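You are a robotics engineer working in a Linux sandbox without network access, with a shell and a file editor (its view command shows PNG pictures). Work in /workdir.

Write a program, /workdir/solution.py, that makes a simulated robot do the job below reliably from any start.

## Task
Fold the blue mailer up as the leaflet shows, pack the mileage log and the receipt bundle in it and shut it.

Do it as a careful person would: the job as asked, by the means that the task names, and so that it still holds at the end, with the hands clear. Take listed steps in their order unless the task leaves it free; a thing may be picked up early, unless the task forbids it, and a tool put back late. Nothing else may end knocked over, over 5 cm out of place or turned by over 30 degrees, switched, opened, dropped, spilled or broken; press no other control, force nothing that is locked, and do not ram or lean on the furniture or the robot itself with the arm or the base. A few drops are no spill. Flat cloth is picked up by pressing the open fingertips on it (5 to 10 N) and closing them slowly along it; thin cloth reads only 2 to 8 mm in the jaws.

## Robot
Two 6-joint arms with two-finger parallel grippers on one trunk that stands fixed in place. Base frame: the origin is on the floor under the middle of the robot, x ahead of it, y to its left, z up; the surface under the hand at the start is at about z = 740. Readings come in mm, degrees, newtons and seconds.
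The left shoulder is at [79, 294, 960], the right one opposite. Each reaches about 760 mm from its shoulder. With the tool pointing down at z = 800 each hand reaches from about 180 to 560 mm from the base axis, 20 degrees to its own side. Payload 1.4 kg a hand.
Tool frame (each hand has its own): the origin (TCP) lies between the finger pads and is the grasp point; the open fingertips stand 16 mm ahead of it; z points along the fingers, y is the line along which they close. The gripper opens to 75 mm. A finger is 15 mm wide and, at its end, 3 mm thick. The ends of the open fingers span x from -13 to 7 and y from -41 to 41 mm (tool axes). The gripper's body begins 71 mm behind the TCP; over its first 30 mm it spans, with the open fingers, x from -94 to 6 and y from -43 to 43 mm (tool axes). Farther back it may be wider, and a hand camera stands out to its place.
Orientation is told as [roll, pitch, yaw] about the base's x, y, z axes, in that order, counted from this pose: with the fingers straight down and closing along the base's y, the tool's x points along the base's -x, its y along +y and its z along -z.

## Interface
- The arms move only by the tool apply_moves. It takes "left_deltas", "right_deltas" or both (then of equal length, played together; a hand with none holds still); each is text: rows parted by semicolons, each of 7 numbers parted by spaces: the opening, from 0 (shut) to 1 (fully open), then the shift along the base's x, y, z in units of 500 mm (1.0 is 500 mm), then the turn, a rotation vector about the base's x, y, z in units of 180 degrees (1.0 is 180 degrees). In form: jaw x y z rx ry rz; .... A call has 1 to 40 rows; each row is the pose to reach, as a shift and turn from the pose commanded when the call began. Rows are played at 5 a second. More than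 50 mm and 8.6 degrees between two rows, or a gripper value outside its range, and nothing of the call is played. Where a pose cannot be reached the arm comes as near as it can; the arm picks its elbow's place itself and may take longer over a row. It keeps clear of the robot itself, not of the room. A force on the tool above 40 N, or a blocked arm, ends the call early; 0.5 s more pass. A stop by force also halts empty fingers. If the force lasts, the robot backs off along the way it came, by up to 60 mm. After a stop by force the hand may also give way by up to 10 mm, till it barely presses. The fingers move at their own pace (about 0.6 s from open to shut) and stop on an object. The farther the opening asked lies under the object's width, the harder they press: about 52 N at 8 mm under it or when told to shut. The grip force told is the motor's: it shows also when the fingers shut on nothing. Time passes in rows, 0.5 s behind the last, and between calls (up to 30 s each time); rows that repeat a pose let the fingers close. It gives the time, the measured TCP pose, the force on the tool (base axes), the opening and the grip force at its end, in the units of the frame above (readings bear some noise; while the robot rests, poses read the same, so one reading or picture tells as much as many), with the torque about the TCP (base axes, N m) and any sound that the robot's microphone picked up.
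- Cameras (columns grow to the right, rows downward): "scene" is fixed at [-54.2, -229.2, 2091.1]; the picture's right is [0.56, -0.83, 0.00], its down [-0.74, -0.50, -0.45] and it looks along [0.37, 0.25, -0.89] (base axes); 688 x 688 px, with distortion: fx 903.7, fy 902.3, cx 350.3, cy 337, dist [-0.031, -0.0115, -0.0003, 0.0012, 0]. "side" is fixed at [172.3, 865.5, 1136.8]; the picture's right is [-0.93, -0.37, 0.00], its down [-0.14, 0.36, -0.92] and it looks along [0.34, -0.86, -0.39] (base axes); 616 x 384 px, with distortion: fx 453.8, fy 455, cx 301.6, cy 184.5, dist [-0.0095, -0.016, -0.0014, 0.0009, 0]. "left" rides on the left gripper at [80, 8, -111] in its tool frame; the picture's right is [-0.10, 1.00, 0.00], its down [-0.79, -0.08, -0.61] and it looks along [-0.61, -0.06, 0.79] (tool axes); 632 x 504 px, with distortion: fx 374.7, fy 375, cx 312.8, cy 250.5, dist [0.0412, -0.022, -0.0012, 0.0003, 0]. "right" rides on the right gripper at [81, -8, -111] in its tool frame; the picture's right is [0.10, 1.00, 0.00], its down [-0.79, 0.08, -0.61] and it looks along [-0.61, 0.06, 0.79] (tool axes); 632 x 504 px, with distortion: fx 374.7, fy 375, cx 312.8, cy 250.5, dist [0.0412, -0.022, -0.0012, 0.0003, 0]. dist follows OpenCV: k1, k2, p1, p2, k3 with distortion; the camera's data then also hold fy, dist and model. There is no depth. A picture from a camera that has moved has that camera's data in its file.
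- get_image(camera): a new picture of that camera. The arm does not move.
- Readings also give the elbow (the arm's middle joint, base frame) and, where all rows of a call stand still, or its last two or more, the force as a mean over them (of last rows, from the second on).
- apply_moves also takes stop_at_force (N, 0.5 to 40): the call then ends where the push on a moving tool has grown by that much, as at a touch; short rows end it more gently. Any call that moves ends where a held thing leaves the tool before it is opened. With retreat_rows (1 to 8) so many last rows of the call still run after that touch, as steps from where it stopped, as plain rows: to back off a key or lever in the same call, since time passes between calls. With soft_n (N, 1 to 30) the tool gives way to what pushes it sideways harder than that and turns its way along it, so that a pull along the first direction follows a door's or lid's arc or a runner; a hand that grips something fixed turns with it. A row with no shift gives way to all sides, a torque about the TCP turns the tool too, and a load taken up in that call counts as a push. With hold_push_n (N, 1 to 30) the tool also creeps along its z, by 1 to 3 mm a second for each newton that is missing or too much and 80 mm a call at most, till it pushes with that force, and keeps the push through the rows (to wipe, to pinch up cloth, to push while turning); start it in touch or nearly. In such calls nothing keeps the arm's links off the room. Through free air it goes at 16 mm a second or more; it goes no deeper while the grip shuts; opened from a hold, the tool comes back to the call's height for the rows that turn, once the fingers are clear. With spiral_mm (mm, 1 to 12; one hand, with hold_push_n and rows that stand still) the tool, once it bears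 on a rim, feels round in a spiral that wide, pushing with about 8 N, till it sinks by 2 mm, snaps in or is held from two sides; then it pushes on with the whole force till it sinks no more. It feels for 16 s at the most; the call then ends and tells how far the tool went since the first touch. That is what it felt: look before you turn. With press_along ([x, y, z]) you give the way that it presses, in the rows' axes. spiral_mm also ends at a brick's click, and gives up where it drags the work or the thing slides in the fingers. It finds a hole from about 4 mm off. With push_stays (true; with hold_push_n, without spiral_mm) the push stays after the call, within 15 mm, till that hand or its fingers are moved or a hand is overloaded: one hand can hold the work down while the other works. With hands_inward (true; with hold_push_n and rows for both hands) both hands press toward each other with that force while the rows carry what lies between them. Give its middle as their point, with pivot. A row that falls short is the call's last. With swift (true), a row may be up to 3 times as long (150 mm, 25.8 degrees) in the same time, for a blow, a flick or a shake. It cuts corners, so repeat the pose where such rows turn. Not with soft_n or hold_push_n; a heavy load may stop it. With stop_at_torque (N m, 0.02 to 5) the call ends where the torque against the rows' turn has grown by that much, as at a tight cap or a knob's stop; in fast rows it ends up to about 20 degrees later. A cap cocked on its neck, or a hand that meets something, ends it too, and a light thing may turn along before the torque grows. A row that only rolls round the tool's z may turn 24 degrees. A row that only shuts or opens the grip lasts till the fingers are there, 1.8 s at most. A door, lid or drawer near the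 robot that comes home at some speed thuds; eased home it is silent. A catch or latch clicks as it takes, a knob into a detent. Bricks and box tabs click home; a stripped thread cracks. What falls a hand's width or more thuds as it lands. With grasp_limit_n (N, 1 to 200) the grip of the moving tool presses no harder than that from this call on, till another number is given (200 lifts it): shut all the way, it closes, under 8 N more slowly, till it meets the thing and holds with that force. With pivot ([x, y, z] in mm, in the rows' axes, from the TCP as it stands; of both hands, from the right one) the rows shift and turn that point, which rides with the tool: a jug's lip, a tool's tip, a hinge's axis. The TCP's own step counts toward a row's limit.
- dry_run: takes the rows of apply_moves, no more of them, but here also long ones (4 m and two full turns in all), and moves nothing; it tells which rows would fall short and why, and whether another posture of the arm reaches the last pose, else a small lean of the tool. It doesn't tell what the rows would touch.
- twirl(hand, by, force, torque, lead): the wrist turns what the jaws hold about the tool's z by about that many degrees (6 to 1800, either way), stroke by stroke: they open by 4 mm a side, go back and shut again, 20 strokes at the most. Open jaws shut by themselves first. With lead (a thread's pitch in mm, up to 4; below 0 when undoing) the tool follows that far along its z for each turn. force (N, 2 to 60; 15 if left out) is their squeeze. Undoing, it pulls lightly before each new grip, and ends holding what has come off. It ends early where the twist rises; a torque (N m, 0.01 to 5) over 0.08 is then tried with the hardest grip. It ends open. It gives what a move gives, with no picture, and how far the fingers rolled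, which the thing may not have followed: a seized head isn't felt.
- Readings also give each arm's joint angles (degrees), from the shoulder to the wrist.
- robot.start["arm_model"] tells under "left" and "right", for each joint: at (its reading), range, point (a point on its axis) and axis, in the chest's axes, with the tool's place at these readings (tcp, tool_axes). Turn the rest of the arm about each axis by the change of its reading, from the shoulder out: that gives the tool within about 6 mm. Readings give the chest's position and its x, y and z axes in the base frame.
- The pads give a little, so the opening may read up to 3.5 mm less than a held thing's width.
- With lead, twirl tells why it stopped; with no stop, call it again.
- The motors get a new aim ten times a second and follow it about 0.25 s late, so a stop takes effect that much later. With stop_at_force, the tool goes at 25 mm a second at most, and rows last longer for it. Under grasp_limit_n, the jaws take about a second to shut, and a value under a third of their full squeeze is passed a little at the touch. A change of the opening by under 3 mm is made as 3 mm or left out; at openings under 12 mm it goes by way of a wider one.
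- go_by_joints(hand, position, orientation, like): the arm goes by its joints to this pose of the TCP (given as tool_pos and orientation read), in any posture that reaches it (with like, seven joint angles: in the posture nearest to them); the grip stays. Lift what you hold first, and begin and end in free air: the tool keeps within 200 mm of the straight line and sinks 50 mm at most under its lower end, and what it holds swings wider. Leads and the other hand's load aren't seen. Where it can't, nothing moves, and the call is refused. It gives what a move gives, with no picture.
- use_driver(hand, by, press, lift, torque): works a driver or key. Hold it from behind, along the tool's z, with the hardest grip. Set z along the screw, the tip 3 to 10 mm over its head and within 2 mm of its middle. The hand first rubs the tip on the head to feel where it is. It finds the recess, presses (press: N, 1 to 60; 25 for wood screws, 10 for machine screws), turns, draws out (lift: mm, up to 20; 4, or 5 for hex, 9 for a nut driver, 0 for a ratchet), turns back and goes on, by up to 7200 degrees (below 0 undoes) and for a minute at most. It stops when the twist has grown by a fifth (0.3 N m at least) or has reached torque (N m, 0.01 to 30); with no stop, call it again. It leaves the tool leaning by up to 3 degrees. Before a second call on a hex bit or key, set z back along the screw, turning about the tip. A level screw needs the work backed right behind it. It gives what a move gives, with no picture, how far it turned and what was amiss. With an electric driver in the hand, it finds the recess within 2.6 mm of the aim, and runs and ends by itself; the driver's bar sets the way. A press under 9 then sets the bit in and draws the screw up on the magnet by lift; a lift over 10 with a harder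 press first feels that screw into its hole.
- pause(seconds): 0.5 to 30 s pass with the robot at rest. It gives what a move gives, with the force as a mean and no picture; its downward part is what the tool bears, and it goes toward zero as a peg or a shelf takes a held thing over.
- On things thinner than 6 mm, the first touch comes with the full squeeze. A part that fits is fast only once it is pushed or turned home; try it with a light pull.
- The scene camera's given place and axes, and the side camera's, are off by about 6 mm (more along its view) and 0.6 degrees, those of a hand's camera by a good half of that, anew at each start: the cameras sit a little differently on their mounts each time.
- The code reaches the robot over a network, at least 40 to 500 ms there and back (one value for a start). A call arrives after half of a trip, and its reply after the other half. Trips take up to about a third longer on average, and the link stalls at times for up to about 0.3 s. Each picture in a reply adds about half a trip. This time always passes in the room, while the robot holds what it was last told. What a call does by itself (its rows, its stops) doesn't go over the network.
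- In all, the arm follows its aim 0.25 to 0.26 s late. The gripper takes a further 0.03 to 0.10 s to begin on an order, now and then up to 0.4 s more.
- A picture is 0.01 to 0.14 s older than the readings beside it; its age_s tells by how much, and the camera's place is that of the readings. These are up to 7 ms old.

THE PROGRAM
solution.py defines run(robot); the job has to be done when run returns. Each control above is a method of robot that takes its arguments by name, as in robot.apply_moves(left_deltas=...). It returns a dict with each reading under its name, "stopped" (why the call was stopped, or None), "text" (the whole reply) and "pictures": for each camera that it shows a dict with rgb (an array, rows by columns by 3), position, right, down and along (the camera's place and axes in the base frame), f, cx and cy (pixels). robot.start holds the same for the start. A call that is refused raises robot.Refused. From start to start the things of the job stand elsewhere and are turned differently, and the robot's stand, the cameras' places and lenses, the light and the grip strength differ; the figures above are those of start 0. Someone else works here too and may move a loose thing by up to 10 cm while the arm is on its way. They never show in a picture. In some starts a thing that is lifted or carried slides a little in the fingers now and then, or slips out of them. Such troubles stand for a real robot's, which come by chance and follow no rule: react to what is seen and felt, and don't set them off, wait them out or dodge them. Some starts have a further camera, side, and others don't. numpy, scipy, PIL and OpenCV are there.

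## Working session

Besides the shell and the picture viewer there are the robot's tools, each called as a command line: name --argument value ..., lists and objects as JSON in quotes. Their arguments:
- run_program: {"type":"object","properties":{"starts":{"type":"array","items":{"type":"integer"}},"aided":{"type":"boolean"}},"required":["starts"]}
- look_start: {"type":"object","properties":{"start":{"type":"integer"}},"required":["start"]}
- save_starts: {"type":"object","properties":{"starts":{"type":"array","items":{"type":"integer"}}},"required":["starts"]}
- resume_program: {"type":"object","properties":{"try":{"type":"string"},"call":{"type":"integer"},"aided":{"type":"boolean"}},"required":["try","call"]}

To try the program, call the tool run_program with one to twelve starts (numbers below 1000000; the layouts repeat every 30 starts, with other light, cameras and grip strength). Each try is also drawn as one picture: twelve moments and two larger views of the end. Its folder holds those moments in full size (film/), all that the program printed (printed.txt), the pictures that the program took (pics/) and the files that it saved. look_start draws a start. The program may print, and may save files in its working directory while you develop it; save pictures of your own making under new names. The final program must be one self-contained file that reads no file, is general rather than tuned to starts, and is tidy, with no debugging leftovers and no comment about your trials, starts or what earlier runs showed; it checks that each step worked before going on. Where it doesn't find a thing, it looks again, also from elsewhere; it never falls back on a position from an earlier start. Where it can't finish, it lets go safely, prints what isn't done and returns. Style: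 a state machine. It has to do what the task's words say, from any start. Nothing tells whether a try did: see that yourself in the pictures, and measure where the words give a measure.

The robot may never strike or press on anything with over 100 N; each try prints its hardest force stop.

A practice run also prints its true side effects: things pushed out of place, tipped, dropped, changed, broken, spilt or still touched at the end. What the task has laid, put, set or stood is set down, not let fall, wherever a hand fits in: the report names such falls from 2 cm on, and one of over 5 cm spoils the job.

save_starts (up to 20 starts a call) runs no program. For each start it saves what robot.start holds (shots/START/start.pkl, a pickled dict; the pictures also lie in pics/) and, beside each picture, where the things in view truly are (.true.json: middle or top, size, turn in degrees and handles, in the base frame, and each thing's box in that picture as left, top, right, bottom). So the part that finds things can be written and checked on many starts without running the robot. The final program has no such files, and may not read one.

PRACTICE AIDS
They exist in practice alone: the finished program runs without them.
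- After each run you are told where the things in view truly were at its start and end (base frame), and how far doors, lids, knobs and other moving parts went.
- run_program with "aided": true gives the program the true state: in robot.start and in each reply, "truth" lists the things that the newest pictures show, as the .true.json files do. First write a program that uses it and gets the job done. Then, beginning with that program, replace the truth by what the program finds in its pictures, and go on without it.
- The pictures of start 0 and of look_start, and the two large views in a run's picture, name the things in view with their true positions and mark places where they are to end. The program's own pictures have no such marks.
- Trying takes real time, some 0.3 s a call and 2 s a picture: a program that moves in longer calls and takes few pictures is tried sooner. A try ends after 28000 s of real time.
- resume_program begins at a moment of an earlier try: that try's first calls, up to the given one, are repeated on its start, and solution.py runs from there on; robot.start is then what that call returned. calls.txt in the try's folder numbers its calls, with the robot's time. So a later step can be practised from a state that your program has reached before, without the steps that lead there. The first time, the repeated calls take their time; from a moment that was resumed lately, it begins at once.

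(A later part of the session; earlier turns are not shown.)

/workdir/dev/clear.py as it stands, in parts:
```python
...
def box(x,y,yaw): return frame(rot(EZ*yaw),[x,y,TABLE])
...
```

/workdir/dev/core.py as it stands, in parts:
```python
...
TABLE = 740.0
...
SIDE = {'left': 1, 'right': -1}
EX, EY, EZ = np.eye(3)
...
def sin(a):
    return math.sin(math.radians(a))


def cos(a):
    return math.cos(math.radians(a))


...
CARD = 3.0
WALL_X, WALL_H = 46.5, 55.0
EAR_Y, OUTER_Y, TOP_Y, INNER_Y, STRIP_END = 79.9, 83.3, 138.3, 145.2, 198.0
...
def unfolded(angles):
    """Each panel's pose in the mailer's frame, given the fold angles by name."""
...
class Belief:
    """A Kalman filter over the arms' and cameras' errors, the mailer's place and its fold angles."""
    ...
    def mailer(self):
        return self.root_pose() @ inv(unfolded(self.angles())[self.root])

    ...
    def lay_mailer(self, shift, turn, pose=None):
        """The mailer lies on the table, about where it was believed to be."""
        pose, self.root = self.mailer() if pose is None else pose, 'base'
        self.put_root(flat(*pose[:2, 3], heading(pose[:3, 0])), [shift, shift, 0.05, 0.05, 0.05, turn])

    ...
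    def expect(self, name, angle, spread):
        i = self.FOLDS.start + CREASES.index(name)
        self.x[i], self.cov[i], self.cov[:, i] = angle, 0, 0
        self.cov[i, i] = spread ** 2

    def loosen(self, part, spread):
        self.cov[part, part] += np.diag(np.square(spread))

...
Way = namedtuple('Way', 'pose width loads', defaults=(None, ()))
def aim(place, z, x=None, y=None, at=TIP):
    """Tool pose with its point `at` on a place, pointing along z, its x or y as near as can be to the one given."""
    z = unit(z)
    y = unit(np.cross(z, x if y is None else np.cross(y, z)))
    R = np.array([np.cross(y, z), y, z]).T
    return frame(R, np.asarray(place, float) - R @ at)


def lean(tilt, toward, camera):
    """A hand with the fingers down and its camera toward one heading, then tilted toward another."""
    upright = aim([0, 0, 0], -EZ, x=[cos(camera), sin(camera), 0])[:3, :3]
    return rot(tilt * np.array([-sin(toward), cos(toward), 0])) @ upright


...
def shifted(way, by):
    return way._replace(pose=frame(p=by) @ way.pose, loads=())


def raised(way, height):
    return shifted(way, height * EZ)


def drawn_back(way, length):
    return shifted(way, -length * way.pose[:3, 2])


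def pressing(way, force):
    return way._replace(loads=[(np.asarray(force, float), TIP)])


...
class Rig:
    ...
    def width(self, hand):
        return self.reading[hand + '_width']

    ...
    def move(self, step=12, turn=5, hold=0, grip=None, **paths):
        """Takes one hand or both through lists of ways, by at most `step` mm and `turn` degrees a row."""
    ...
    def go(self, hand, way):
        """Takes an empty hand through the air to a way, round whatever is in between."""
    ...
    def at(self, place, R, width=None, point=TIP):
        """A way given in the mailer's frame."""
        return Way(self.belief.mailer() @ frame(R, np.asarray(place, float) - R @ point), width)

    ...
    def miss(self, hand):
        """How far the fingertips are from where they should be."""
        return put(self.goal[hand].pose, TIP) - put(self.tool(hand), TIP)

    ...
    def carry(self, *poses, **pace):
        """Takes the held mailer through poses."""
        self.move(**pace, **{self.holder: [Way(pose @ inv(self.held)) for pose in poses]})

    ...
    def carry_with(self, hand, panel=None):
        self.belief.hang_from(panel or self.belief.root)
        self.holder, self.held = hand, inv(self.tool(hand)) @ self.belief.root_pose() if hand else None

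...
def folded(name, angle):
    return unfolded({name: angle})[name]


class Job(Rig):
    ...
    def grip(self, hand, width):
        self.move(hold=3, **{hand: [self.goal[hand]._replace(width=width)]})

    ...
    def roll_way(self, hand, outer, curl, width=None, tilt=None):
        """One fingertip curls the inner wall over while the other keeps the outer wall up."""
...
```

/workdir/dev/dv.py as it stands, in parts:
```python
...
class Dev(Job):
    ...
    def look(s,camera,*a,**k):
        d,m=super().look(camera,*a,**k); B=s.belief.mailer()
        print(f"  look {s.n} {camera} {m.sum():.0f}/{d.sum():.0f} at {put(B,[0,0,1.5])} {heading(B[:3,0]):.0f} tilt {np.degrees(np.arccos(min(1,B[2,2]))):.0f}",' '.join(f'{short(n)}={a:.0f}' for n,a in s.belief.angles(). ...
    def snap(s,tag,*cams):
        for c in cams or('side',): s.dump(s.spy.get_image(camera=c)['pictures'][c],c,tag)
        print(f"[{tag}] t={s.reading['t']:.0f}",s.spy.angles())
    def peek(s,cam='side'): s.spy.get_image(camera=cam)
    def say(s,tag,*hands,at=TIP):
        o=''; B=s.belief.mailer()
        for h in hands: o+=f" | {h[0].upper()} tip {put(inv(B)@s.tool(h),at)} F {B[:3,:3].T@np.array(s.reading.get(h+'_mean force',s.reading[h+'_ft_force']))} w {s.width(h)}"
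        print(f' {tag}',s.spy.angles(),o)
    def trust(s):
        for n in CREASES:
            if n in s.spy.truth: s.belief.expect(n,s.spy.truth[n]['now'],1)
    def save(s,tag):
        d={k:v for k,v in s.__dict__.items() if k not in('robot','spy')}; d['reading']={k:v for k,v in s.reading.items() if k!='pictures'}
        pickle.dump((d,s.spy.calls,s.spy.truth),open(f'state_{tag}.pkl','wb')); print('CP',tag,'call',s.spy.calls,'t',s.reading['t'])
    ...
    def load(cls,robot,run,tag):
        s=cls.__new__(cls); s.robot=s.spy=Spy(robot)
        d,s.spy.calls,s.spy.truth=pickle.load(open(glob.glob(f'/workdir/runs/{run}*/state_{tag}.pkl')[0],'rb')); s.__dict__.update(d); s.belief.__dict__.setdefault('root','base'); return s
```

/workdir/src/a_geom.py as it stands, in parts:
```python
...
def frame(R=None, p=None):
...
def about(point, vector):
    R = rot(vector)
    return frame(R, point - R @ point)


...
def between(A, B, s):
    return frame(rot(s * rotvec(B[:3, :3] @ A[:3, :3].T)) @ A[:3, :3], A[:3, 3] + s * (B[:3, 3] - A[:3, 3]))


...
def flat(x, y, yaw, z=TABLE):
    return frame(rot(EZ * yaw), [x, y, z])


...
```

resume_program --try "047_start27" --call 151 --aided true

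```text
start 27: the program ran to its end; ended at 295 s after 15 calls; force stops 0; side effects: records box front is still touched; picture: runs/048_start27/film.png
truly, at the start (base frame, mm): blue mailer middle [377.0, 93.0, 741.0], turned -98.0 degrees; mileage log middle [536.0, -284.0, 752.0], turned -127.0 degrees; blue mailer inside top [381.0, 93.0, 743.0], turned -98.0 degrees; receipt bundle middle [461.0, -219.0, 752.0], turned -136.0 degrees; blue mailer front wall middle [304.0, 103.0, 741.0], turned to 0.0 degrees (shut 90.0, open 0.0); blue mailer right front ear middle [292.0, 4.0, 741.0], turned to -0.0 degrees (shut 90.0, open 0.0); blue mailer right outer wall middle [362.0, -17.0, 741.0], turned to -0.0 degrees (shut 90.0, open 0.0); blue mailer left front ear middle [319.0, 202.0, 741.0], turned to -0.0 degrees (shut 90.0, open 0.0); blue mailer back wall middle [451.0, 83.0, 741.0], turned to -0.0 degrees (shut 90.0, open 0.0); blue mailer left outer wall middle [392.0, 203.0, 741.0], turned to -0.0 degrees (shut 90.0, open 0.0); blue mailer right wall top middle [358.0, -47.0, 741.0], turned to -0.0 degrees (shut 90.0, open 0.0); blue mailer right back ear middle [436.0, -15.0, 741.0], turned to 0.0 degrees (shut 90.0, open 0.0); blue mailer left wall top middle [396.0, 234.0, 741.0], turned to -0.0 degrees (shut 90.0, open 0.0); blue mailer right inner wall middle [354.0, -77.0, 741.0], turned to -0.0 degrees (shut 90.0, open 0.0); blue mailer left back ear middle [462.0, 183.0, 741.0], turned to 0.0 degrees (shut 90.0, open 0.0); blue mailer left inner wall middle [400.0, 264.0, 741.0], turned to -0.0 degrees (shut 90.0, open 0.0)
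truly, at the end (base frame, mm): blue mailer middle [369.0, 161.0, 745.0], turned -93.0 degrees; mileage log middle [536.0, -284.0, 752.0], turned -127.0 degrees; blue mailer inside top [373.0, 161.0, 746.0], turned -93.0 degrees; receipt bundle middle [461.0, -219.0, 752.0], turned -136.0 degrees; blue mailer front wall middle [315.0, 163.0, 774.0], turned to 70.1 degrees (shut 90.0, open 0.0); blue mailer left inner wall middle [378.0, 257.0, 808.0], turned to 71.9 degrees (shut 90.0, open 0.0); blue mailer left front ear middle [338.0, 247.0, 778.0], turned to 75.9 degrees (shut 90.0, open 0.0); blue mailer right front ear middle [311.0, 64.0, 773.0], turned to 0.0 degrees (shut 90.0, open 0.0); blue mailer left wall top middle [378.0, 279.0, 791.0], turned to 24.7 degrees (shut 90.0, open 0.0); blue mailer left outer wall middle [375.0, 261.0, 766.0], turned to 51.0 degrees (shut 90.0, open 0.0); blue mailer right outer wall middle [364.0, 50.0, 745.0], turned to 0.2 degrees (shut 90.0, open 0.0); blue mailer left back ear middle [415.0, 245.0, 773.0], turned to 72.1 degrees (shut 90.0, open 0.0); blue mailer back wall middle [429.0, 158.0, 766.0], turned to 65.4 degrees (shut 90.0, open 0.0); blue mailer right wall top middle [362.0, 19.0, 745.0], turned to -0.0 degrees (shut 90.0, open 0.0); blue mailer right back ear middle [425.0, 58.0, 763.0], turned to -6.3 degrees (shut 90.0, open 0.0); blue mailer left lid wing middle [468.0, 248.0, 829.0], turned to -0.0 degrees (shut 90.0, open 0.0)
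truly, parts that move: blue mailer front wall turns from 90 (shut) to 0 (open) degrees: 0 at the start, 0 to 89.4 on the way, 70.1 at the end; blue mailer right front ear turns from 90 (shut) to 0 (open) degrees: -0 at the start, -0 to -0 on the way, 0 at the end; blue mailer right outer wall turns from 90 (shut) to 0 (open) degrees: -0 at the start, -0 to 0.7 on the way, 0.2 at the end; blue mailer left front ear turns from 90 (shut) to 0 (open) degrees: -0 at the start, -0 to 90.1 on the way, 75.9 at the end; blue mailer back wall turns from 90 (shut) to 0 (open) degrees: -0 at the start, -0 to 65.4 on the way, 65.4 at the end; blue mailer left outer wall turns from 90 (shut) to 0 (open) degrees: -0 at the start, -0 to 90.6 on the way, 51 at the end; blue mailer right wall top turns from 90 (shut) to 0 (open) degrees: -0 at the start, -0 to -0 on the way, -0 at the end; blue mailer right back ear turns from 90 (shut) to 0 (open) degrees: 0 at the start, -6.3 to 0 on the way, -6.3 at the end
```

```bash
cd /workdir; ./lg; python3 dev/sheet.py -n 4 -w 400
```

```text
/workdir/runs/048_start27
[90 135] t=284 box [359.0, 156.0, 742.0] -2 tilt 0 fw=89 bw=64 lfe=89 lbe=88 low=88 lwt=17 liw=127 rbe=-6
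   miss [ 6.2  1.4 -0.7] w 33.5 0.4
   >> 286.2 ['stopped in row 4 (left hand): the held thing left the tool; the commanded pose is now the measured one']
[90 165] t=287 box [359.0, 156.0, 742.0] -1 tilt 0 fw=89 bw=65 lfe=90 lbe=90 low=90 lwt=38 liw=128 rbe=-6
   miss [ 2.8  1.9 -3.3] w 17.8 3.3
[90 180] t=289 box [359.0, 156.0, 742.0] -1 tilt 0 fw=89 bw=65 lfe=90 lbe=90 low=91 lwt=54 liw=124 rbe=-6
   miss [ 1.8 -2.  -4.4] w 9.5 21.0
[open] t=291 box [359.0, 156.0, 742.0] -1 tilt 0 fw=89 bw=65 lfe=89 lbe=89 low=89 lwt=42 liw=119 rbe=-6
[off] t=293 box [359.0, 156.0, 742.0] -1 tilt 0 fw=89 bw=65 lfe=85 lbe=72 low=51 lwt=25 liw=72 rbe=-6
CP rolled call 163 t 292.8
[free] t=295 box [369.0, 161.0, 745.0] -3 tilt 4 fw=70 bw=65 lfe=76 lbe=72 low=51 lwt=25 liw=72 rbe=-6
CP free call 166 t 294.9
/workdir/runs/048_start27
```

View /workdir/pics/v.png

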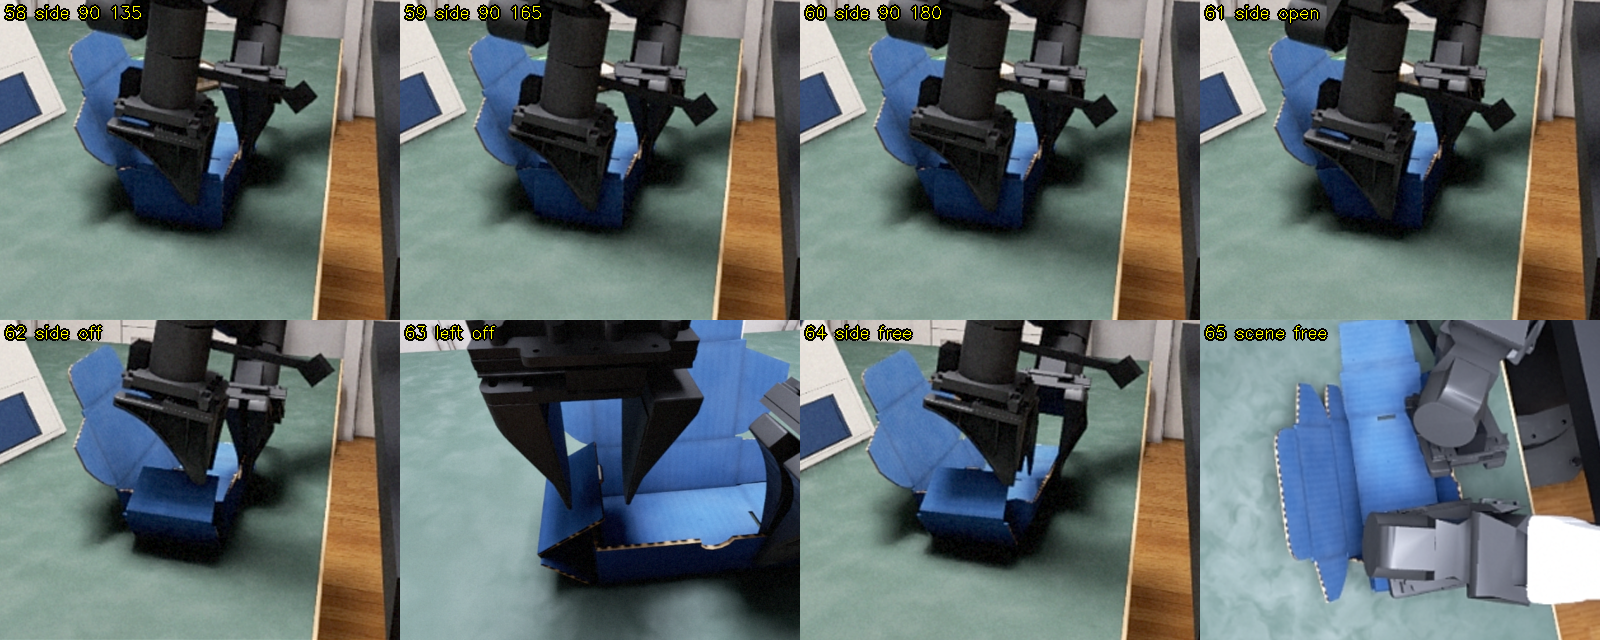

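```bash
cd /workdir/dev; cat > exp.py <<'E'
from dv import *
def strip_pose(hand,o,t,i,depth=INNER_Y+6):
    s=SIDE[hand]
    return unfolded({hand+' outer wall':o,hand+' wall top':t,hand+' inner wall':i})[hand+' inner wall']@aim([-8,s*depth,CARD/2],[sin(22),-s*cos(22),0],x=-EX)
def run(robot):
    g=Dev.load(robot,'044','ears'); b=g.belief; g.trust(); h='left'
    g.move(left=[drawn_back(g.goal[h],50)]); g.move(right=[g.goal['right']._replace(loads=())],hold=2); g.grip('right',14); b.lay_mailer(8,3); b.expect('front wall',80,6); g.look('scene')
    g.move(right=[g.at([-WALL_X-1,-64,20],lean(33,-90,-90))],step=8,hold=1); g.grip('right',0); b.lay_mailer(6,2); b.expect('front wall',90,3); g.look('scene'); g.carry_with('right','front wall')
    B=flat(350,160,0); up=flat(360,60,12,TABLE+80)@about([0,-48,0],EX*20)
    g.carry(frame(p=15*EZ)@b.mailer()@folded("front wall",85),frame(p=70*EZ)@b.mailer()@folded("front wall",65),up@folded('front wall',55),hold=1); b.expect('front wall',55,8); b.loosen(Belief.PLACE,[4,4,4,2,2,2]); g.look('scene')
    P=lambda box,o,t,i,w=0,d=INNER_Y-12:Way(box@strip_pose(h,o,t,i,d),w)
    M=b.mailer()
    g.go(h,P(M,0,0,0,50,225)); g.look('left'); M=b.mailer()
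    g.move(left=[P(M,0,0,0,50,190),P(M,0,0,0,24)],step=8,hold=1); g.grip(h,0); g.say('',h); g.save('pinched')
    def both(box,fw,*a): return Way(box@folded('front wall',fw)@inv(g.held)),P(box,*a)
    R,L=zip(both(between(up,B,.3),60,25,0,0),both(frame(p=30*EZ)@B,70,55,0,0),both(B,78,75,0,0))
    g.move(right=R,left=L,step=8); g.move(right=[pressing(Way(B@folded('front wall',90)@inv(g.held)),-6*EZ)],left=[P(B,88,0,0)],hold=1)
    b.expect('front wall',90,3); b.lay_mailer(4,2); g.holder=None; g.snap('raised'); g.say('',h,'right')
    g.grip(h,30); g.move(left=[drawn_back(g.goal[h],80)]); g.snap('free'); g.trust(); b.lay_mailer(6,3); g.look('scene'); g.save('raised')
    def st(o,c):
        b.expect('left outer wall',o,1); b.expect('left wall top',c/2,1); b.expect('left inner wall',c/2,1); g.snap(f'{o} {c}'); print('   miss',g.miss(h),'w',g.width(h),g.reading['left_gripper_force'])
    w=g.roll_way(h,40,0,30); g.move(left=[shifted(w,[0,45,70]),shifted(w,[0,30,0]),w])
    for A in([(65,10,30),(88,25,45)],[(90,50),(90,75)],[(90,90),(90,105)],[(90,120),(90,135)],[(90,150),(90,165)]):
        g.move(left=[g.roll_way(h,*a) for a in A],step=6,turn=4,hold=1); st(*A[-1][:2])
    g.move(left=[g.roll_way(h,90,180,0)],hold=5,grip=25); st(90,180); g.save('shut')
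    g.move(left=[g.goal[h]._replace(width=35,loads=())],hold=3,grip=200); g.snap('open')
    g.move(left=[drawn_back(g.goal[h],70)]); g.snap('off','side','left'); g.save('rolled')
    g.move(right=[g.goal['right']._replace(width=30,loads=())],hold=3); g.snap('free'); g.save('free')
E
python3 fake.py | grep -v miss | sed 's/R \[.*gap/gap/'
```

```text
 t=251  L [ -8.  133.2   1.5] q[-11   5 164 -40  31  46]: low=-2f lwt=-2f liw=-3f  gap 128
raised t=258  L [-8.  85.  51.4] q[ 12   6 142   8  94  11]: lfe=5f  gap 48
 t=258  L [-8.  85.  51.4] q[ 12   6 142   8  94  11]: lfe=5f  gap 48
free t=261  L [-38.   87.6 125.5] q[ 12 -12 139  29  94  12]:   gap 43
88 25 t=271  L [-6.  88.  79.2] q[-15  22 127  29  44 -10]: liw=-1f  gap 90
90 75 t=273  L [-6.  65.7 57.9] q[ -7  19 134  15  54   1]: lfe=2f low=-0f liw=-0f  gap 66
90 105 t=276  L [-6.  64.7 48.4] q[  8  12 138  11  79  11]: lfe=2f low=-0f lwt=4f liw=-0f  gap 54
90 135 t=278  L [-6.  68.3 36.2] q[ 16  13 139   8  96  15]: lfe=1f low=0f lwt=2f liw=-0f  gap 38
90 165 t=279  L [-6.  75.6 24.9] q[ 15  14 141   4  96  14]: lfe=-3f low=0f lwt=2f liw=-0f  gap 39
90 180 t=281  L [-6.  74.9 22.5] q[ 15  14 141   3  96  14]: lfe=2f low=-5f lwt=-7f liw=-3f  gap 39
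open t=283  L [-6.  74.9 22.5] q[ 15  14 141   3  96  14]: lfe=-4f  gap 39
off t=285  L [-29.9  74.9  88.3] q[ 16  -2 139  21  97  15]:   gap 34
free t=287  L [-29.9  74.9  88.3] q[ 16  -2 139  21  97  15]:   gap 32
cpu 0.2
```

resume_program --try "044_start27" --call 119 --aided true

```text
start 27: the program ran to its end; ended at 288 s after 40 calls; force stops 0; side effects: records box front is still touched; picture: runs/049_start27/film.png
truly, at the start (base frame, mm): blue mailer middle [377.0, 93.0, 741.0], turned -98.0 degrees; mileage log middle [536.0, -284.0, 752.0], turned -127.0 degrees; blue mailer inside top [381.0, 93.0, 743.0], turned -98.0 degrees; receipt bundle middle [461.0, -219.0, 752.0], turned -136.0 degrees; blue mailer front wall middle [304.0, 103.0, 741.0], turned to 0.0 degrees (shut 90.0, open 0.0); blue mailer right front ear middle [292.0, 4.0, 741.0], turned to -0.0 degrees (shut 90.0, open 0.0); blue mailer right outer wall middle [362.0, -17.0, 741.0], turned to -0.0 degrees (shut 90.0, open 0.0); blue mailer left front ear middle [319.0, 202.0, 741.0], turned to -0.0 degrees (shut 90.0, open 0.0); blue mailer back wall middle [451.0, 83.0, 741.0], turned to -0.0 degrees (shut 90.0, open 0.0); blue mailer left outer wall middle [392.0, 203.0, 741.0], turned to -0.0 degrees (shut 90.0, open 0.0); blue mailer right wall top middle [358.0, -47.0, 741.0], turned to -0.0 degrees (shut 90.0, open 0.0); blue mailer right back ear middle [436.0, -15.0, 741.0], turned to 0.0 degrees (shut 90.0, open 0.0); blue mailer left wall top middle [396.0, 234.0, 741.0], turned to -0.0 degrees (shut 90.0, open 0.0); blue mailer right inner wall middle [354.0, -77.0, 741.0], turned to -0.0 degrees (shut 90.0, open 0.0); blue mailer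 left back ear middle [462.0, 183.0, 741.0], turned to 0.0 degrees (shut 90.0, open 0.0); blue mailer left inner wall middle [400.0, 264.0, 741.0], turned to -0.0 degrees (shut 90.0, open 0.0)
truly, at the end (base frame, mm): blue mailer middle [357.0, 153.0, 742.0], turned -91.0 degrees; mileage log middle [536.0, -284.0, 752.0], turned -127.0 degrees; blue mailer inside top [361.0, 153.0, 743.0], turned -91.0 degrees; receipt bundle middle [461.0, -219.0, 752.0], turned -136.0 degrees; blue mailer right front ear middle [301.0, 54.0, 767.0], turned to 0.0 degrees (shut 90.0, open 0.0); blue mailer left inner wall middle [359.0, 249.0, 808.0], turned to 37.6 degrees (shut 90.0, open 0.0); blue mailer front wall middle [301.0, 154.0, 768.0], turned to 69.3 degrees (shut 90.0, open 0.0); blue mailer left front ear middle [320.0, 239.0, 774.0], turned to 75.9 degrees (shut 90.0, open 0.0); blue mailer left wall top middle [359.0, 271.0, 788.0], turned to 52.0 degrees (shut 90.0, open 0.0); blue mailer right outer wall middle [356.0, 42.0, 742.0], turned to 0.2 degrees (shut 90.0, open 0.0); blue mailer left outer wall middle [358.0, 254.0, 763.0], turned to 50.7 degrees (shut 90.0, open 0.0); blue mailer left back ear middle [398.0, 239.0, 773.0], turned to 72.2 degrees (shut 90.0, open 0.0); blue mailer right wall top middle [356.0, 12.0, 742.0], turned to -0.0 degrees (shut 90.0, open 0.0); blue mailer right back ear middle [416.0, 53.0, 764.0], turned to -6.3 degrees (shut 90.0, open 0.0); blue mailer back wall middle [415.0, 153.0, 766.0], turned to 64.7 degrees (shut 90.0, open 0.0); blue mailer right inner wall middle [355.0, -18.0, 742.0], turned to -0.0 degrees (shut 90.0, open 0.0)
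truly, parts that move: blue mailer front wall turns from 90 (shut) to 0 (open) degrees: 0 at the start, 0 to 89.9 on the way, 69.3 at the end; blue mailer right front ear turns from 90 (shut) to 0 (open) degrees: -0 at the start, -0 to -0 on the way, 0 at the end; blue mailer right outer wall turns from 90 (shut) to 0 (open) degrees: -0 at the start, -0 to 0.7 on the way, 0.2 at the end; blue mailer left front ear turns from 90 (shut) to 0 (open) degrees: -0 at the start, -0 to 90.1 on the way, 75.9 at the end; blue mailer back wall turns from 90 (shut) to 0 (open) degrees: -0 at the start, -0 to 64.7 on the way, 64.7 at the end; blue mailer left outer wall turns from 90 (shut) to 0 (open) degrees: -0 at the start, -4.1 to 90.5 on the way, 50.7 at the end; blue mailer right wall top turns from 90 (shut) to 0 (open) degrees: -0 at the start, -0 to -0 on the way, -0 at the end; blue mailer right back ear turns from 90 (shut) to 0 (open) degrees: 0 at the start, -6.3 to 0 on the way, -6.3 at the end
```

```bash
cd /workdir; ./lg; python3 dev/sheet.py -c side,left -s 50 99 -n 4 -w 400
```

```text
/workdir/runs/049_start27
  look 45 scene 242/247 at [352.3 166.4 741.5] 2 tilt 0 fw=75 bw=62 lfe=76 lbe=72 rbe=-6 | TRUE box [359.0, 165.0, 743.0] 1 tilt 1 fw=73 bw=63 lfe=76 lbe=72 rbe=-6
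  look 46 scene 225/228 at [349.6 152.  741.5] 2 tilt 0 fw=92 bw=62 lfe=76 lbe=72 rbe=-6 | TRUE box [357.0, 150.0, 742.0] 2 tilt 1 fw=89 bw=64 lfe=76 lbe=72 rbe=-6
  look 47 scene 282/286 at [358.9  59.5 832.4] 14 tilt 20 fw=51 bw=62 lfe=76 lbe=72 rbe=-6 | TRUE box [363.0, 57.0, 833.0] 11 tilt 20 fw=48 bw=64 lfe=76 lbe=72 rbe=-6
  look 48 left 102/117 at [358.9  59.1 831.5] 13 tilt 19 fw=50 bw=62 lfe=76 lbe=72 rbe=-6 | TRUE box [363.0, 57.0, 833.0] 11 tilt 20 fw=48 bw=64 lfe=76 lbe=72 rbe=-6
  box [363.0, 56.0, 834.0] 12 tilt 20 fw=50 bw=64 lfe=76 lbe=72 low=-4 lwt=5 liw=-1 rbe=-6  | L tip [ -7.9 134.8   3.6] F [-0.1 -0.2  0.5] w 2.4
CP pinched call 132 t 251.7
[raised] t=258 box [354.0, 154.0, 742.0] -1 tilt 0 fw=90 bw=64 lfe=89 lbe=86 low=84 lwt=5 rbe=-6
  box [354.0, 154.0, 742.0] -1 tilt 0 fw=90 bw=64 lfe=89 lbe=86 low=84 lwt=5 rbe=-6  | L tip [-3.2 84.6 53.6] F [-1.7  0.3  6.7] w 2.4 | R tip [-46.4 -48.4  17. ] F [-3.4 -3.   4.3] w 2.2
[free] t=262 box [354.0, 154.0, 742.0] -1 tilt 0 fw=89 bw=64 lfe=84 lbe=72 low=39 liw=1 rbe=-6
  look 51 scene 195/200 at [348.2 156.  741.5] -0 tilt 0 fw=90 bw=65 lfe=84 lbe=72 low=39 rbe=-6 | TRUE box [354.0, 154.0, 742.0] -1 tilt 0 fw=89 bw=64 lfe=84 lbe=72 low=39 liw=1 rbe=-6
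CP raised call 139 t 262.0
[88 25] t=272 box [354.0, 154.0, 741.0] -1 tilt 0 fw=89 bw=64 lfe=90 lbe=90 low=90 lwt=12 liw=10 rbe=-6
   miss [ 0.   2.  -0.9] w 45.1 0.1
[90 75] t=274 box [354.0, 154.0, 741.0] -1 tilt 0 fw=89 bw=64 lfe=90 lbe=90 low=90 lwt=58 liw=13 rbe=-6
   miss [-0.3  1.4 -1. ] w 49.4 0.2
[90 105] t=277 box [354.0, 154.0, 741.0] -1 tilt 0 fw=89 bw=64 lfe=90 lbe=90 low=90 lwt=92 liw=11 rbe=-6
   miss [0.1 2.9 0.6] w 40.8 0.6
[90 135] t=278 box [354.0, 154.0, 741.0] -1 tilt 0 fw=89 bw=64 lfe=90 lbe=90 low=90 lwt=93 liw=38 rbe=-6
   miss [ 0.   3.5 -2.6] w 32.7 0.1
[90 165] t=280 box [354.0, 154.0, 741.0] -1 tilt 0 fw=89 bw=64 lfe=90 lbe=90 low=90 lwt=92 liw=68 rbe=-6
   miss [-1.4  2.4 -8.1] w 18.1 5.0
[90 180] t=282 box [354.0, 154.0, 741.0] -1 tilt 0 fw=89 bw=64 lfe=90 lbe=90 low=90 lwt=89 liw=72 rbe=-6
   miss [ -1.6   1.6 -10.3] w 17.3 24.1
CP shut call 152 t 282.1
[open] t=284 box [354.0, 154.0, 741.0] -1 tilt 0 fw=89 bw=64 lfe=89 lbe=88 low=88 lwt=88 liw=63 rbe=-6
[off] t=286 box [354.0, 154.0, 741.0] -1 tilt 0 fw=89 bw=64 lfe=85 lbe=72 low=52 lwt=52 liw=38 rbe=-6
CP rolled call 157 t 285.6
[free] t=288 box [357.0, 153.0, 742.0] -1 tilt 1 fw=69 bw=65 lfe=76 lbe=72 low=51 lwt=52 liw=38 rbe=-6
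CP free call 159 t 287.9
/workdir/runs/049_start27
```

View /workdir/pics/v.png

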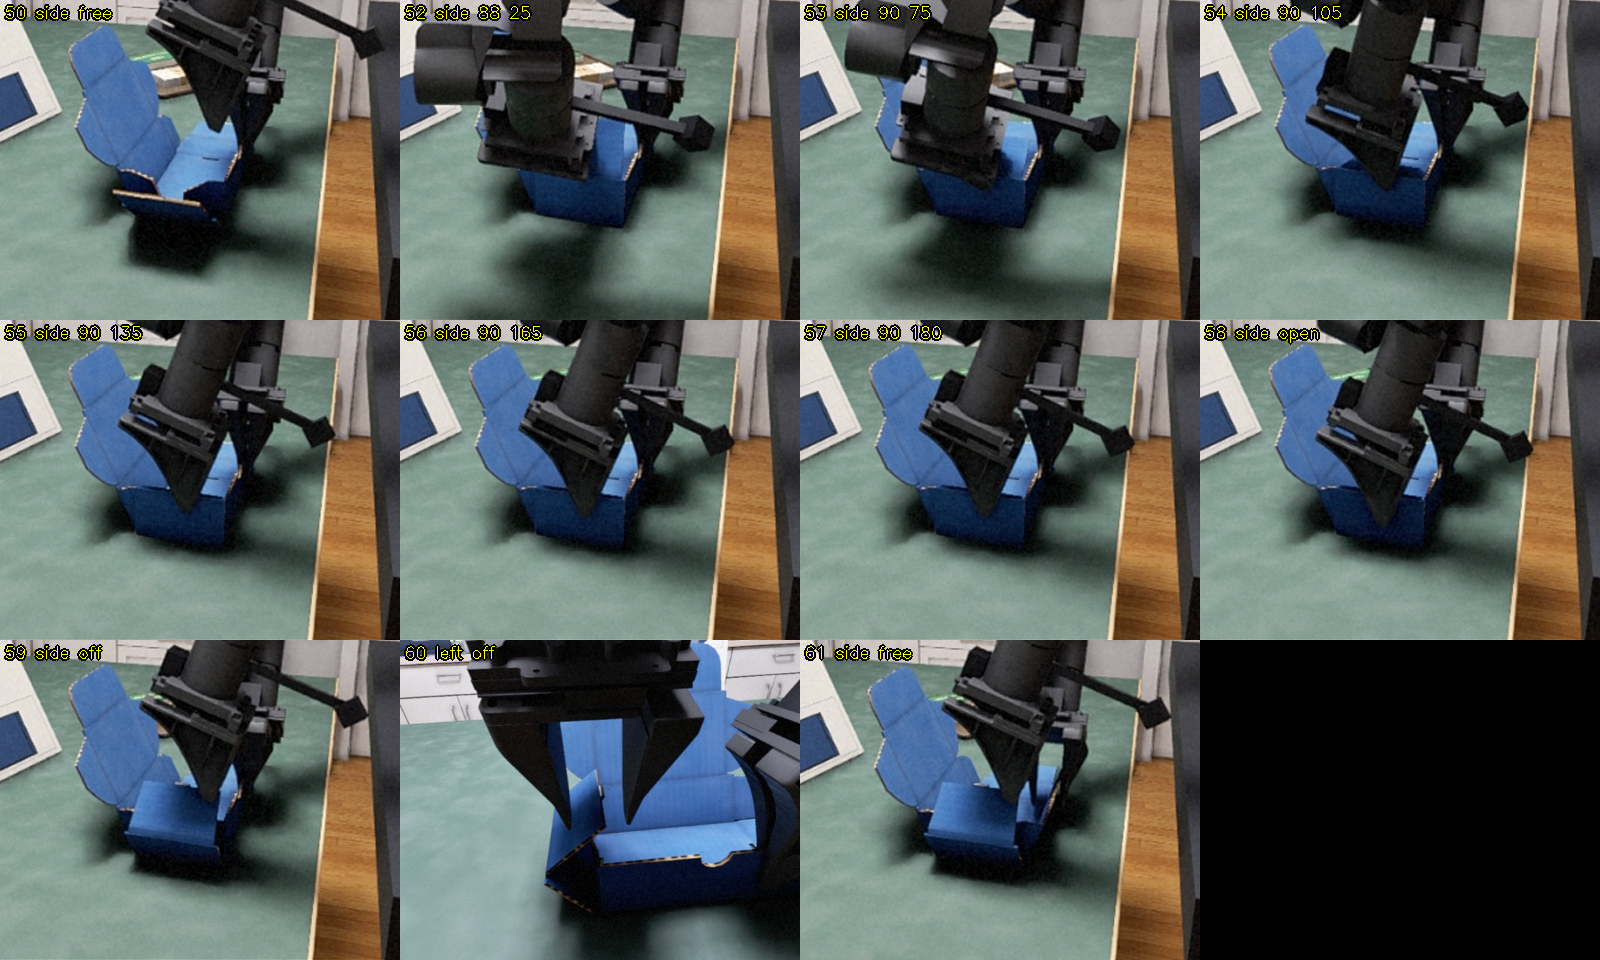

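```bash
cd /workdir/dev; cat > exp.py <<'E'
from dv import *
def run(robot):
    g=Dev.load(robot,'049','shut'); b=g.belief; h='left'
    def st(t): g.peek(); g.say(t,h); print('   miss',g.miss(h),g.reading['left_gripper_force'])
    g.move(left=[g.goal[h]],hold=6,grip=200); st('hard')
    if g.width(h)>11:
        g.grip(h,22); st('eased'); w=g.roll_way(h,90,180,22); g.move(left=[shifted(w,[0,-2,-12])],hold=2); st('deep'); g.grip(h,0); g.grip(h,0); st('again')
    g.save('shut')
    g.move(left=[g.goal[h]._replace(width=35,loads=())],hold=3); st('open')
    g.move(left=[drawn_back(g.goal[h],70)]); g.snap('off','side','left'); g.save('rolled')
    g.move(right=[g.goal['right']._replace(width=30,loads=())],hold=3); g.snap('free'); g.save('free')
E
python3 fake.py | tail -1
```

```text
cpu 0.0
```

resume_program --try "049_start27" --call 152 --aided true

```text
start 27: the program ran to its end; ended at 290 s after 9 calls; force stops 0; side effects: records box front is still touched; picture: runs/050_start27/film.png
truly, at the start (base frame, mm): blue mailer middle [377.0, 93.0, 741.0], turned -98.0 degrees; mileage log middle [536.0, -284.0, 752.0], turned -127.0 degrees; blue mailer inside top [381.0, 93.0, 743.0], turned -98.0 degrees; receipt bundle middle [461.0, -219.0, 752.0], turned -136.0 degrees; blue mailer front wall middle [304.0, 103.0, 741.0], turned to 0.0 degrees (shut 90.0, open 0.0); blue mailer right front ear middle [292.0, 4.0, 741.0], turned to -0.0 degrees (shut 90.0, open 0.0); blue mailer right outer wall middle [362.0, -17.0, 741.0], turned to -0.0 degrees (shut 90.0, open 0.0); blue mailer left front ear middle [319.0, 202.0, 741.0], turned to -0.0 degrees (shut 90.0, open 0.0); blue mailer back wall middle [451.0, 83.0, 741.0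], turned to -0.0 degrees (shut 90.0, open 0.0); blue mailer left outer wall middle [392.0, 203.0, 741.0], turned to -0.0 degrees (shut 90.0, open 0.0); blue mailer right wall top middle [358.0, -47.0, 741.0], turned to -0.0 degrees (shut 90.0, open 0.0); blue mailer right back ear middle [436.0, -15.0, 741.0], turned to 0.0 degrees (shut 90.0, open 0.0); blue mailer left wall top middle [396.0, 234.0, 741.0], turned to -0.0 degrees (shut 90.0, open 0.0); blue mailer right inner wall middle [354.0, -77.0, 741.0], turned to -0.0 degrees (shut 90.0, open 0.0); blue mailer left back ear middle [462.0, 183.0, 741.0], turned to 0.0 degrees (shut 90.0, open 0.0); blue mailer left inner wall middle [400.0, 264.0, 741.0], turned to -0.0 degrees (shut 90.0, open 0.0)
truly, at the end (base frame, mm): blue mailer middle [359.0, 154.0, 742.0], turned -91.0 degrees; mileage log middle [536.0, -284.0, 752.0], turned -127.0 degrees; blue mailer inside top [364.0, 154.0, 744.0], turned -91.0 degrees; receipt bundle middle [461.0, -219.0, 752.0], turned -136.0 degrees; blue mailer right front ear middle [303.0, 55.0, 767.0], turned to 0.0 degrees (shut 90.0, open 0.0); blue mailer front wall middle [304.0, 155.0, 769.0], turned to 68.9 degrees (shut 90.0, open 0.0); blue mailer left inner wall middle [361.0, 244.0, 800.0], turned to 58.5 degrees (shut 90.0, open 0.0); blue mailer left front ear middle [323.0, 239.0, 774.0], turned to 75.9 degrees (shut 90.0, open 0.0); blue mailer left wall top middle [362.0, 271.0, 789.0], turned to 52.1 degrees (shut 90.0, open 0.0); blue mailer right outer wall middle [358.0, 43.0, 742.0], turned to 0.5 degrees (shut 90.0, open 0.0); blue mailer left outer wall middle [361.0, 254.0, 764.0], turned to 51.5 degrees (shut 90.0, open 0.0); blue mailer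 left back ear middle [401.0, 239.0, 773.0], turned to 72.2 degrees (shut 90.0, open 0.0); blue mailer right wall top middle [358.0, 12.0, 743.0], turned to -0.0 degrees (shut 90.0, open 0.0); blue mailer right back ear middle [418.0, 53.0, 764.0], turned to -6.3 degrees (shut 90.0, open 0.0); blue mailer back wall middle [418.0, 153.0, 766.0], turned to 64.6 degrees (shut 90.0, open 0.0); blue mailer right inner wall middle [357.0, -18.0, 743.0], turned to -0.0 degrees (shut 90.0, open 0.0)
truly, parts that move: blue mailer front wall turns from 90 (shut) to 0 (open) degrees: 0 at the start, 0 to 89.9 on the way, 68.9 at the end; blue mailer right front ear turns from 90 (shut) to 0 (open) degrees: -0 at the start, -0 to -0 on the way, 0 at the end; blue mailer right outer wall turns from 90 (shut) to 0 (open) degrees: -0 at the start, -0 to 0.7 on the way, 0.5 at the end; blue mailer left front ear turns from 90 (shut) to 0 (open) degrees: -0 at the start, -0 to 90.1 on the way, 75.9 at the end; blue mailer back wall turns from 90 (shut) to 0 (open) degrees: -0 at the start, -0 to 64.6 on the way, 64.6 at the end; blue mailer left outer wall turns from 90 (shut) to 0 (open) degrees: -0 at the start, -4.1 to 90.5 on the way, 51.5 at the end; blue mailer right wall top turns from 90 (shut) to 0 (open) degrees: -0 at the start, -0 to -0 on the way, -0 at the end; blue mailer right back ear turns from 90 (shut) to 0 (open) degrees: 0 at the start, -6.3 to 0 on the way, -6.3 at the end
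```

```bash
cd /workdir; ./lg
```

```text
/workdir/runs/050_start27
 hard box [354.0, 154.0, 741.0] -1 tilt 0 fw=89 bw=64 lfe=90 lbe=90 low=90 lwt=69 liw=111 rbe=-6  | L tip [-4.4 75.6 32.9] F [-4.1  2.5 13.7] w 8.9
   miss [ -1.6  -0.7 -10.4] 23.6
CP shut call 154 t 284.3
 open box [354.0, 154.0, 741.0] -1 tilt 0 fw=89 bw=64 lfe=89 lbe=88 low=88 lwt=72 liw=87 rbe=-6  | L tip [-6.4 74.7 23.3] F [-0.8 -0.   1.3] w 34.8
   miss [ 0.4  0.2 -0.8] 0.0
[off] t=288 box [354.0, 154.0, 741.0] -1 tilt 0 fw=89 bw=64 lfe=85 lbe=72 low=52 lwt=52 liw=58 rbe=-6
CP rolled call 159 t 287.8
[free] t=290 box [359.0, 154.0, 742.0] -1 tilt 1 fw=69 bw=65 lfe=76 lbe=72 low=52 lwt=52 liw=58 rbe=-6
CP free call 161 t 290.0
```

```bash
cd /workdir/dev; cat > exp.py <<'E'
from dv import *
def run(robot):
    g=Dev.load(robot,'050','shut'); b=g.belief; h='left'
    def st(t): g.peek(); g.say(t,h); print('   miss',g.miss(h),g.reading['left_gripper_force'])
    g.move(left=[g.goal[h]],hold=10); st('wait')
    g.move(left=[g.goal[h]._replace(width=4)],hold=6,grip=10); st('soft')
    g.move(left=[shifted(g.goal[h],[0,0,-10])],hold=3,step=4); st('down')
    g.save('shut')
    g.move(left=[g.goal[h]._replace(width=16,loads=())],hold=3); st('open')
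    g.move(left=[g.goal[h]._replace(width=35,loads=())],hold=3); st('open')
E
python3 fake.py | tail -1
```

```text
cpu 0.1
```

resume_program --try "050_start27" --call 154 --aided true

```text
start 27: the program ran to its end; ended at 295 s after 10 calls; force stops 0; side effects: records box front is still touched; picture: runs/051_start27/film.png
truly, at the start (base frame, mm): blue mailer middle [377.0, 93.0, 741.0], turned -98.0 degrees; mileage log middle [536.0, -284.0, 752.0], turned -127.0 degrees; blue mailer inside top [381.0, 93.0, 743.0], turned -98.0 degrees; receipt bundle middle [461.0, -219.0, 752.0], turned -136.0 degrees; blue mailer front wall middle [304.0, 103.0, 741.0], turned to 0.0 degrees (shut 90.0, open 0.0); blue mailer right front ear middle [292.0, 4.0, 741.0], turned to -0.0 degrees (shut 90.0, open 0.0); blue mailer right outer wall middle [362.0, -17.0, 741.0], turned to -0.0 degrees (shut 90.0, open 0.0); blue mailer left front ear middle [319.0, 202.0, 741.0], turned to -0.0 degrees (shut 90.0, open 0.0); blue mailer back wall middle [451.0, 83.0, 741.0], turned to -0.0 degrees (shut 90.0, open 0.0); blue mailer left outer wall middle [392.0, 203.0, 741.0], turned to -0.0 degrees (shut 90.0, open 0.0); blue mailer right wall top middle [358.0, -47.0, 741.0], turned to -0.0 degrees (shut 90.0, open 0.0); blue mailer right back ear middle [436.0, -15.0, 741.0], turned to 0.0 degrees (shut 90.0, open 0.0); blue mailer left wall top middle [396.0, 234.0, 741.0], turned to -0.0 degrees (shut 90.0, open 0.0); blue mailer right inner wall middle [354.0, -77.0, 741.0], turned to -0.0 degrees (shut 90.0, open 0.0); blue mailer left back ear middle [462.0, 183.0, 741.0], turned to 0.0 degrees (shut 90.0, open 0.0); blue mailer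 left inner wall middle [400.0, 264.0, 741.0], turned to -0.0 degrees (shut 90.0, open 0.0)
truly, at the end (base frame, mm): blue mailer middle [354.0, 154.0, 741.0], turned -91.0 degrees; mileage log middle [536.0, -284.0, 752.0], turned -127.0 degrees; blue mailer inside top [358.0, 154.0, 743.0], turned -91.0 degrees; receipt bundle middle [461.0, -219.0, 752.0], turned -136.0 degrees; blue mailer left front ear middle [329.0, 234.0, 768.0], turned to 89.4 degrees (shut 90.0, open 0.0); blue mailer left outer wall middle [356.0, 237.0, 769.0], turned to 89.7 degrees (shut 90.0, open 0.0); blue mailer left inner wall middle [356.0, 230.0, 772.0], turned to 106.1 degrees (shut 90.0, open 0.0); blue mailer left wall top middle [356.0, 234.0, 798.0], turned to 72.8 degrees (shut 90.0, open 0.0); blue mailer right front ear middle [305.0, 55.0, 767.0], turned to 0.0 degrees (shut 90.0, open 0.0); blue mailer front wall middle [307.0, 155.0, 769.0], turned to 89.4 degrees (shut 90.0, open 0.0); blue mailer left back ear middle [395.0, 233.0, 774.0], turned to 89.3 degrees (shut 90.0, open 0.0); blue mailer right outer wall middle [352.0, 43.0, 742.0], turned to 0.7 degrees (shut 90.0, open 0.0); blue mailer right wall top middle [351.0, 12.0, 742.0], turned to -0.0 degrees (shut 90.0, open 0.0); blue mailer back wall middle [413.0, 153.0, 766.0], turned to 64.4 degrees (shut 90.0, open 0.0); blue mailer right back ear middle [412.0, 53.0, 764.0], turned to -6.3 degrees (shut 90.0, open 0.0); blue mailer left lid wing middle [446.0, 244.0, 831.0], turned to -0.0 degrees (shut 90.0, open 0.0)
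truly, parts that move: blue mailer front wall turns from 90 (shut) to 0 (open) degrees: 0 at the start, 0 to 89.4 on the way, 89.4 at the end; blue mailer right front ear turns from 90 (shut) to 0 (open) degrees: -0 at the start, -0 to -0 on the way, 0 at the end; blue mailer right outer wall turns from 90 (shut) to 0 (open) degrees: -0 at the start, -0 to 0.7 on the way, 0.7 at the end; blue mailer left front ear turns from 90 (shut) to 0 (open) degrees: -0 at the start, -0 to 90.1 on the way, 89.4 at the end; blue mailer back wall turns from 90 (shut) to 0 (open) degrees: -0 at the start, -0 to 64.4 on the way, 64.4 at the end; blue mailer left outer wall turns from 90 (shut) to 0 (open) degrees: -0 at the start, -0 to 90.5 on the way, 89.7 at the end; blue mailer right wall top turns from 90 (shut) to 0 (open) degrees: -0 at the start, -0 to -0 on the way, -0 at the end; blue mailer right back ear turns from 90 (shut) to 0 (open) degrees: 0 at the start, -6.3 to 0 on the way, -6.3 at the end
```

```bash
cd /workdir; ./lg
```

```text
/workdir/runs/051_start27
 wait box [354.0, 154.0, 741.0] -1 tilt 0 fw=89 bw=64 lfe=90 lbe=90 low=90 lwt=69 liw=111 rbe=-6  | L tip [-4.4 75.7 32.9] F [-3.   2.  12.1] w 8.9
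   miss [ -1.6  -0.8 -10.4] 23.5
 soft box [354.0, 154.0, 741.0] -1 tilt 0 fw=89 bw=64 lfe=90 lbe=90 low=90 lwt=69 liw=111 rbe=-6  | L tip [-4.4 75.7 32.9] F [-3.1  2.1 12.2] w 8.9
   miss [ -1.6  -0.8 -10.4] 23.5
 down box [354.0, 154.0, 741.0] -1 tilt 0 fw=89 bw=64 lfe=90 lbe=90 low=90 lwt=70 liw=110 rbe=-6  | L tip [-4.3 75.9 32. ] F [-6.5  2.2 22. ] w 8.9
   miss [ -1.7  -1.  -19.5] 23.7
CP shut call 160 t 291.5
 open box [354.0, 154.0, 741.0] -1 tilt 0 fw=89 bw=64 lfe=89 lbe=89 low=90 lwt=72 liw=107 rbe=-6  | L tip [-8.4 77.  16.4] F [-1.4  0.6  4.6] w 15.9
   miss [ 2.4 -2.1 -3.9] 0.1
 open box [354.0, 154.0, 741.0] -1 tilt 0 fw=89 bw=64 lfe=89 lbe=89 low=90 lwt=73 liw=106 rbe=-6  | L tip [-8.4 76.9 16.4] F [-0.3  0.6  1.4] w 34.8
   miss [ 2.4 -2.  -3.9] 0.0
```

```bash
cd /workdir/dev; cat > exp.py <<'E'
from dv import *
def run(robot):
    g=Dev.load(robot,'051','shut'); b=g.belief; h='left'
    def st(t): g.peek(); g.say(t,h); print('   miss',g.miss(h),g.reading['left_gripper_force'])
    g.move(left=[g.goal[h]._replace(width=16,loads=())],hold=3,grip=200); g.grip(h,30)
    R=lean(15,180,200); g.move(left=[drawn_back(g.goal[h],60),g.at([-6,78,72],R,30)]); g.grip(h,0); st('over')
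    w=g.at([-6,78,58],R,0); g.move(left=[w],hold=1); st('on')
    for f in (8,16,24): g.move(left=[pressing(w,-f*EZ)],hold=2); st(f)
    g.move(left=[w,raised(w,40)]); g.snap('off','side','left'); g.save('rolled')
    g.move(right=[g.goal['right']._replace(width=30,loads=())],hold=3); g.snap('free'); g.move(right=[drawn_back(g.goal['right'],60)]); g.snap('free','side','left','right'); g.save('free')
E
python3 fake.py | tail -1
```

```text
cpu 0.1
```

resume_program --try "051_start27" --call 160 --aided true

```text
start 27: the program ran to its end; ended at 314 s after 22 calls; force stops 0; side effects: none; picture: runs/052_start27/film.png
truly, at the start (base frame, mm): blue mailer middle [377.0, 93.0, 741.0], turned -98.0 degrees; mileage log middle [536.0, -284.0, 752.0], turned -127.0 degrees; blue mailer inside top [381.0, 93.0, 743.0], turned -98.0 degrees; receipt bundle middle [461.0, -219.0, 752.0], turned -136.0 degrees; blue mailer front wall middle [304.0, 103.0, 741.0], turned to 0.0 degrees (shut 90.0, open 0.0); blue mailer right front ear middle [292.0, 4.0, 741.0], turned to -0.0 degrees (shut 90.0, open 0.0); blue mailer right outer wall middle [362.0, -17.0, 741.0], turned to -0.0 degrees (shut 90.0, open 0.0); blue mailer left front ear middle [319.0, 202.0, 741.0], turned to -0.0 degrees (shut 90.0, open 0.0); blue mailer back wall middle [451.0, 83.0, 741.0], turned to -0.0 degrees (shut 90.0, open 0.0); blue mailer left outer wall middle [392.0, 203.0, 741.0], turned to -0.0 degrees (shut 90.0, open 0.0); blue mailer right wall top middle [358.0, -47.0, 741.0], turned to -0.0 degrees (shut 90.0, open 0.0); blue mailer right back ear middle [436.0, -15.0, 741.0], turned to 0.0 degrees (shut 90.0, open 0.0); blue mailer left wall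 top middle [396.0, 234.0, 741.0], turned to -0.0 degrees (shut 90.0, open 0.0); blue mailer right inner wall middle [354.0, -77.0, 741.0], turned to -0.0 degrees (shut 90.0, open 0.0); blue mailer left back ear middle [462.0, 183.0, 741.0], turned to 0.0 degrees (shut 90.0, open 0.0); blue mailer left inner wall middle [400.0, 264.0, 741.0], turned to -0.0 degrees (shut 90.0, open 0.0)
truly, at the end (base frame, mm): blue mailer middle [354.0, 154.0, 741.0], turned -91.0 degrees; mileage log middle [536.0, -284.0, 752.0], turned -127.0 degrees; blue mailer inside top [358.0, 154.0, 743.0], turned -91.0 degrees; receipt bundle middle [461.0, -219.0, 752.0], turned -136.0 degrees; blue mailer left wall top middle [356.0, 234.0, 796.0], turned to 91.9 degrees (shut 90.0, open 0.0); blue mailer right front ear middle [305.0, 55.0, 767.0], turned to 0.0 degrees (shut 90.0, open 0.0); blue mailer left inner wall middle [356.0, 230.0, 770.0], turned to 87.3 degrees (shut 90.0, open 0.0); blue mailer left outer wall middle [356.0, 237.0, 769.0], turned to 89.5 degrees (shut 90.0, open 0.0); blue mailer left front ear middle [329.0, 234.0, 768.0], turned to 89.4 degrees (shut 90.0, open 0.0); blue mailer left back ear middle [395.0, 233.0, 774.0], turned to 89.1 degrees (shut 90.0, open 0.0); blue mailer right outer wall middle [352.0, 43.0, 742.0], turned to 0.7 degrees (shut 90.0, open 0.0); blue mailer front wall middle [307.0, 155.0, 769.0], turned to 89.5 degrees (shut 90.0, open 0.0); blue mailer left lid wing middle [446.0, 244.0, 831.0], turned to -0.0 degrees (shut 90.0, open 0.0); blue mailer right wall top middle [351.0, 12.0, 742.0], turned to -0.0 degrees (shut 90.0, open 0.0); blue mailer right back ear middle [412.0, 53.0, 764.0], turned to -6.3 degrees (shut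 90.0, open 0.0); blue mailer right inner wall middle [351.0, -18.0, 743.0], turned to -0.0 degrees (shut 90.0, open 0.0)
truly, parts that move: blue mailer front wall turns from 90 (shut) to 0 (open) degrees: 0 at the start, 0 to 89.5 on the way, 89.5 at the end; blue mailer right front ear turns from 90 (shut) to 0 (open) degrees: -0 at the start, -0 to -0 on the way, 0 at the end; blue mailer right outer wall turns from 90 (shut) to 0 (open) degrees: -0 at the start, -0 to 0.7 on the way, 0.7 at the end; blue mailer left front ear turns from 90 (shut) to 0 (open) degrees: -0 at the start, -0 to 90.1 on the way, 89.4 at the end; blue mailer back wall turns from 90 (shut) to 0 (open) degrees: -0 at the start, -0 to 64.4 on the way, 64.4 at the end; blue mailer left outer wall turns from 90 (shut) to 0 (open) degrees: -0 at the start, -0 to 90.5 on the way, 89.5 at the end; blue mailer right wall top turns from 90 (shut) to 0 (open) degrees: -0 at the start, -0 to -0 on the way, -0 at the end; blue mailer right back ear turns from 90 (shut) to 0 (open) degrees: 0 at the start, -6.3 to 0 on the way, -6.3 at the end
```

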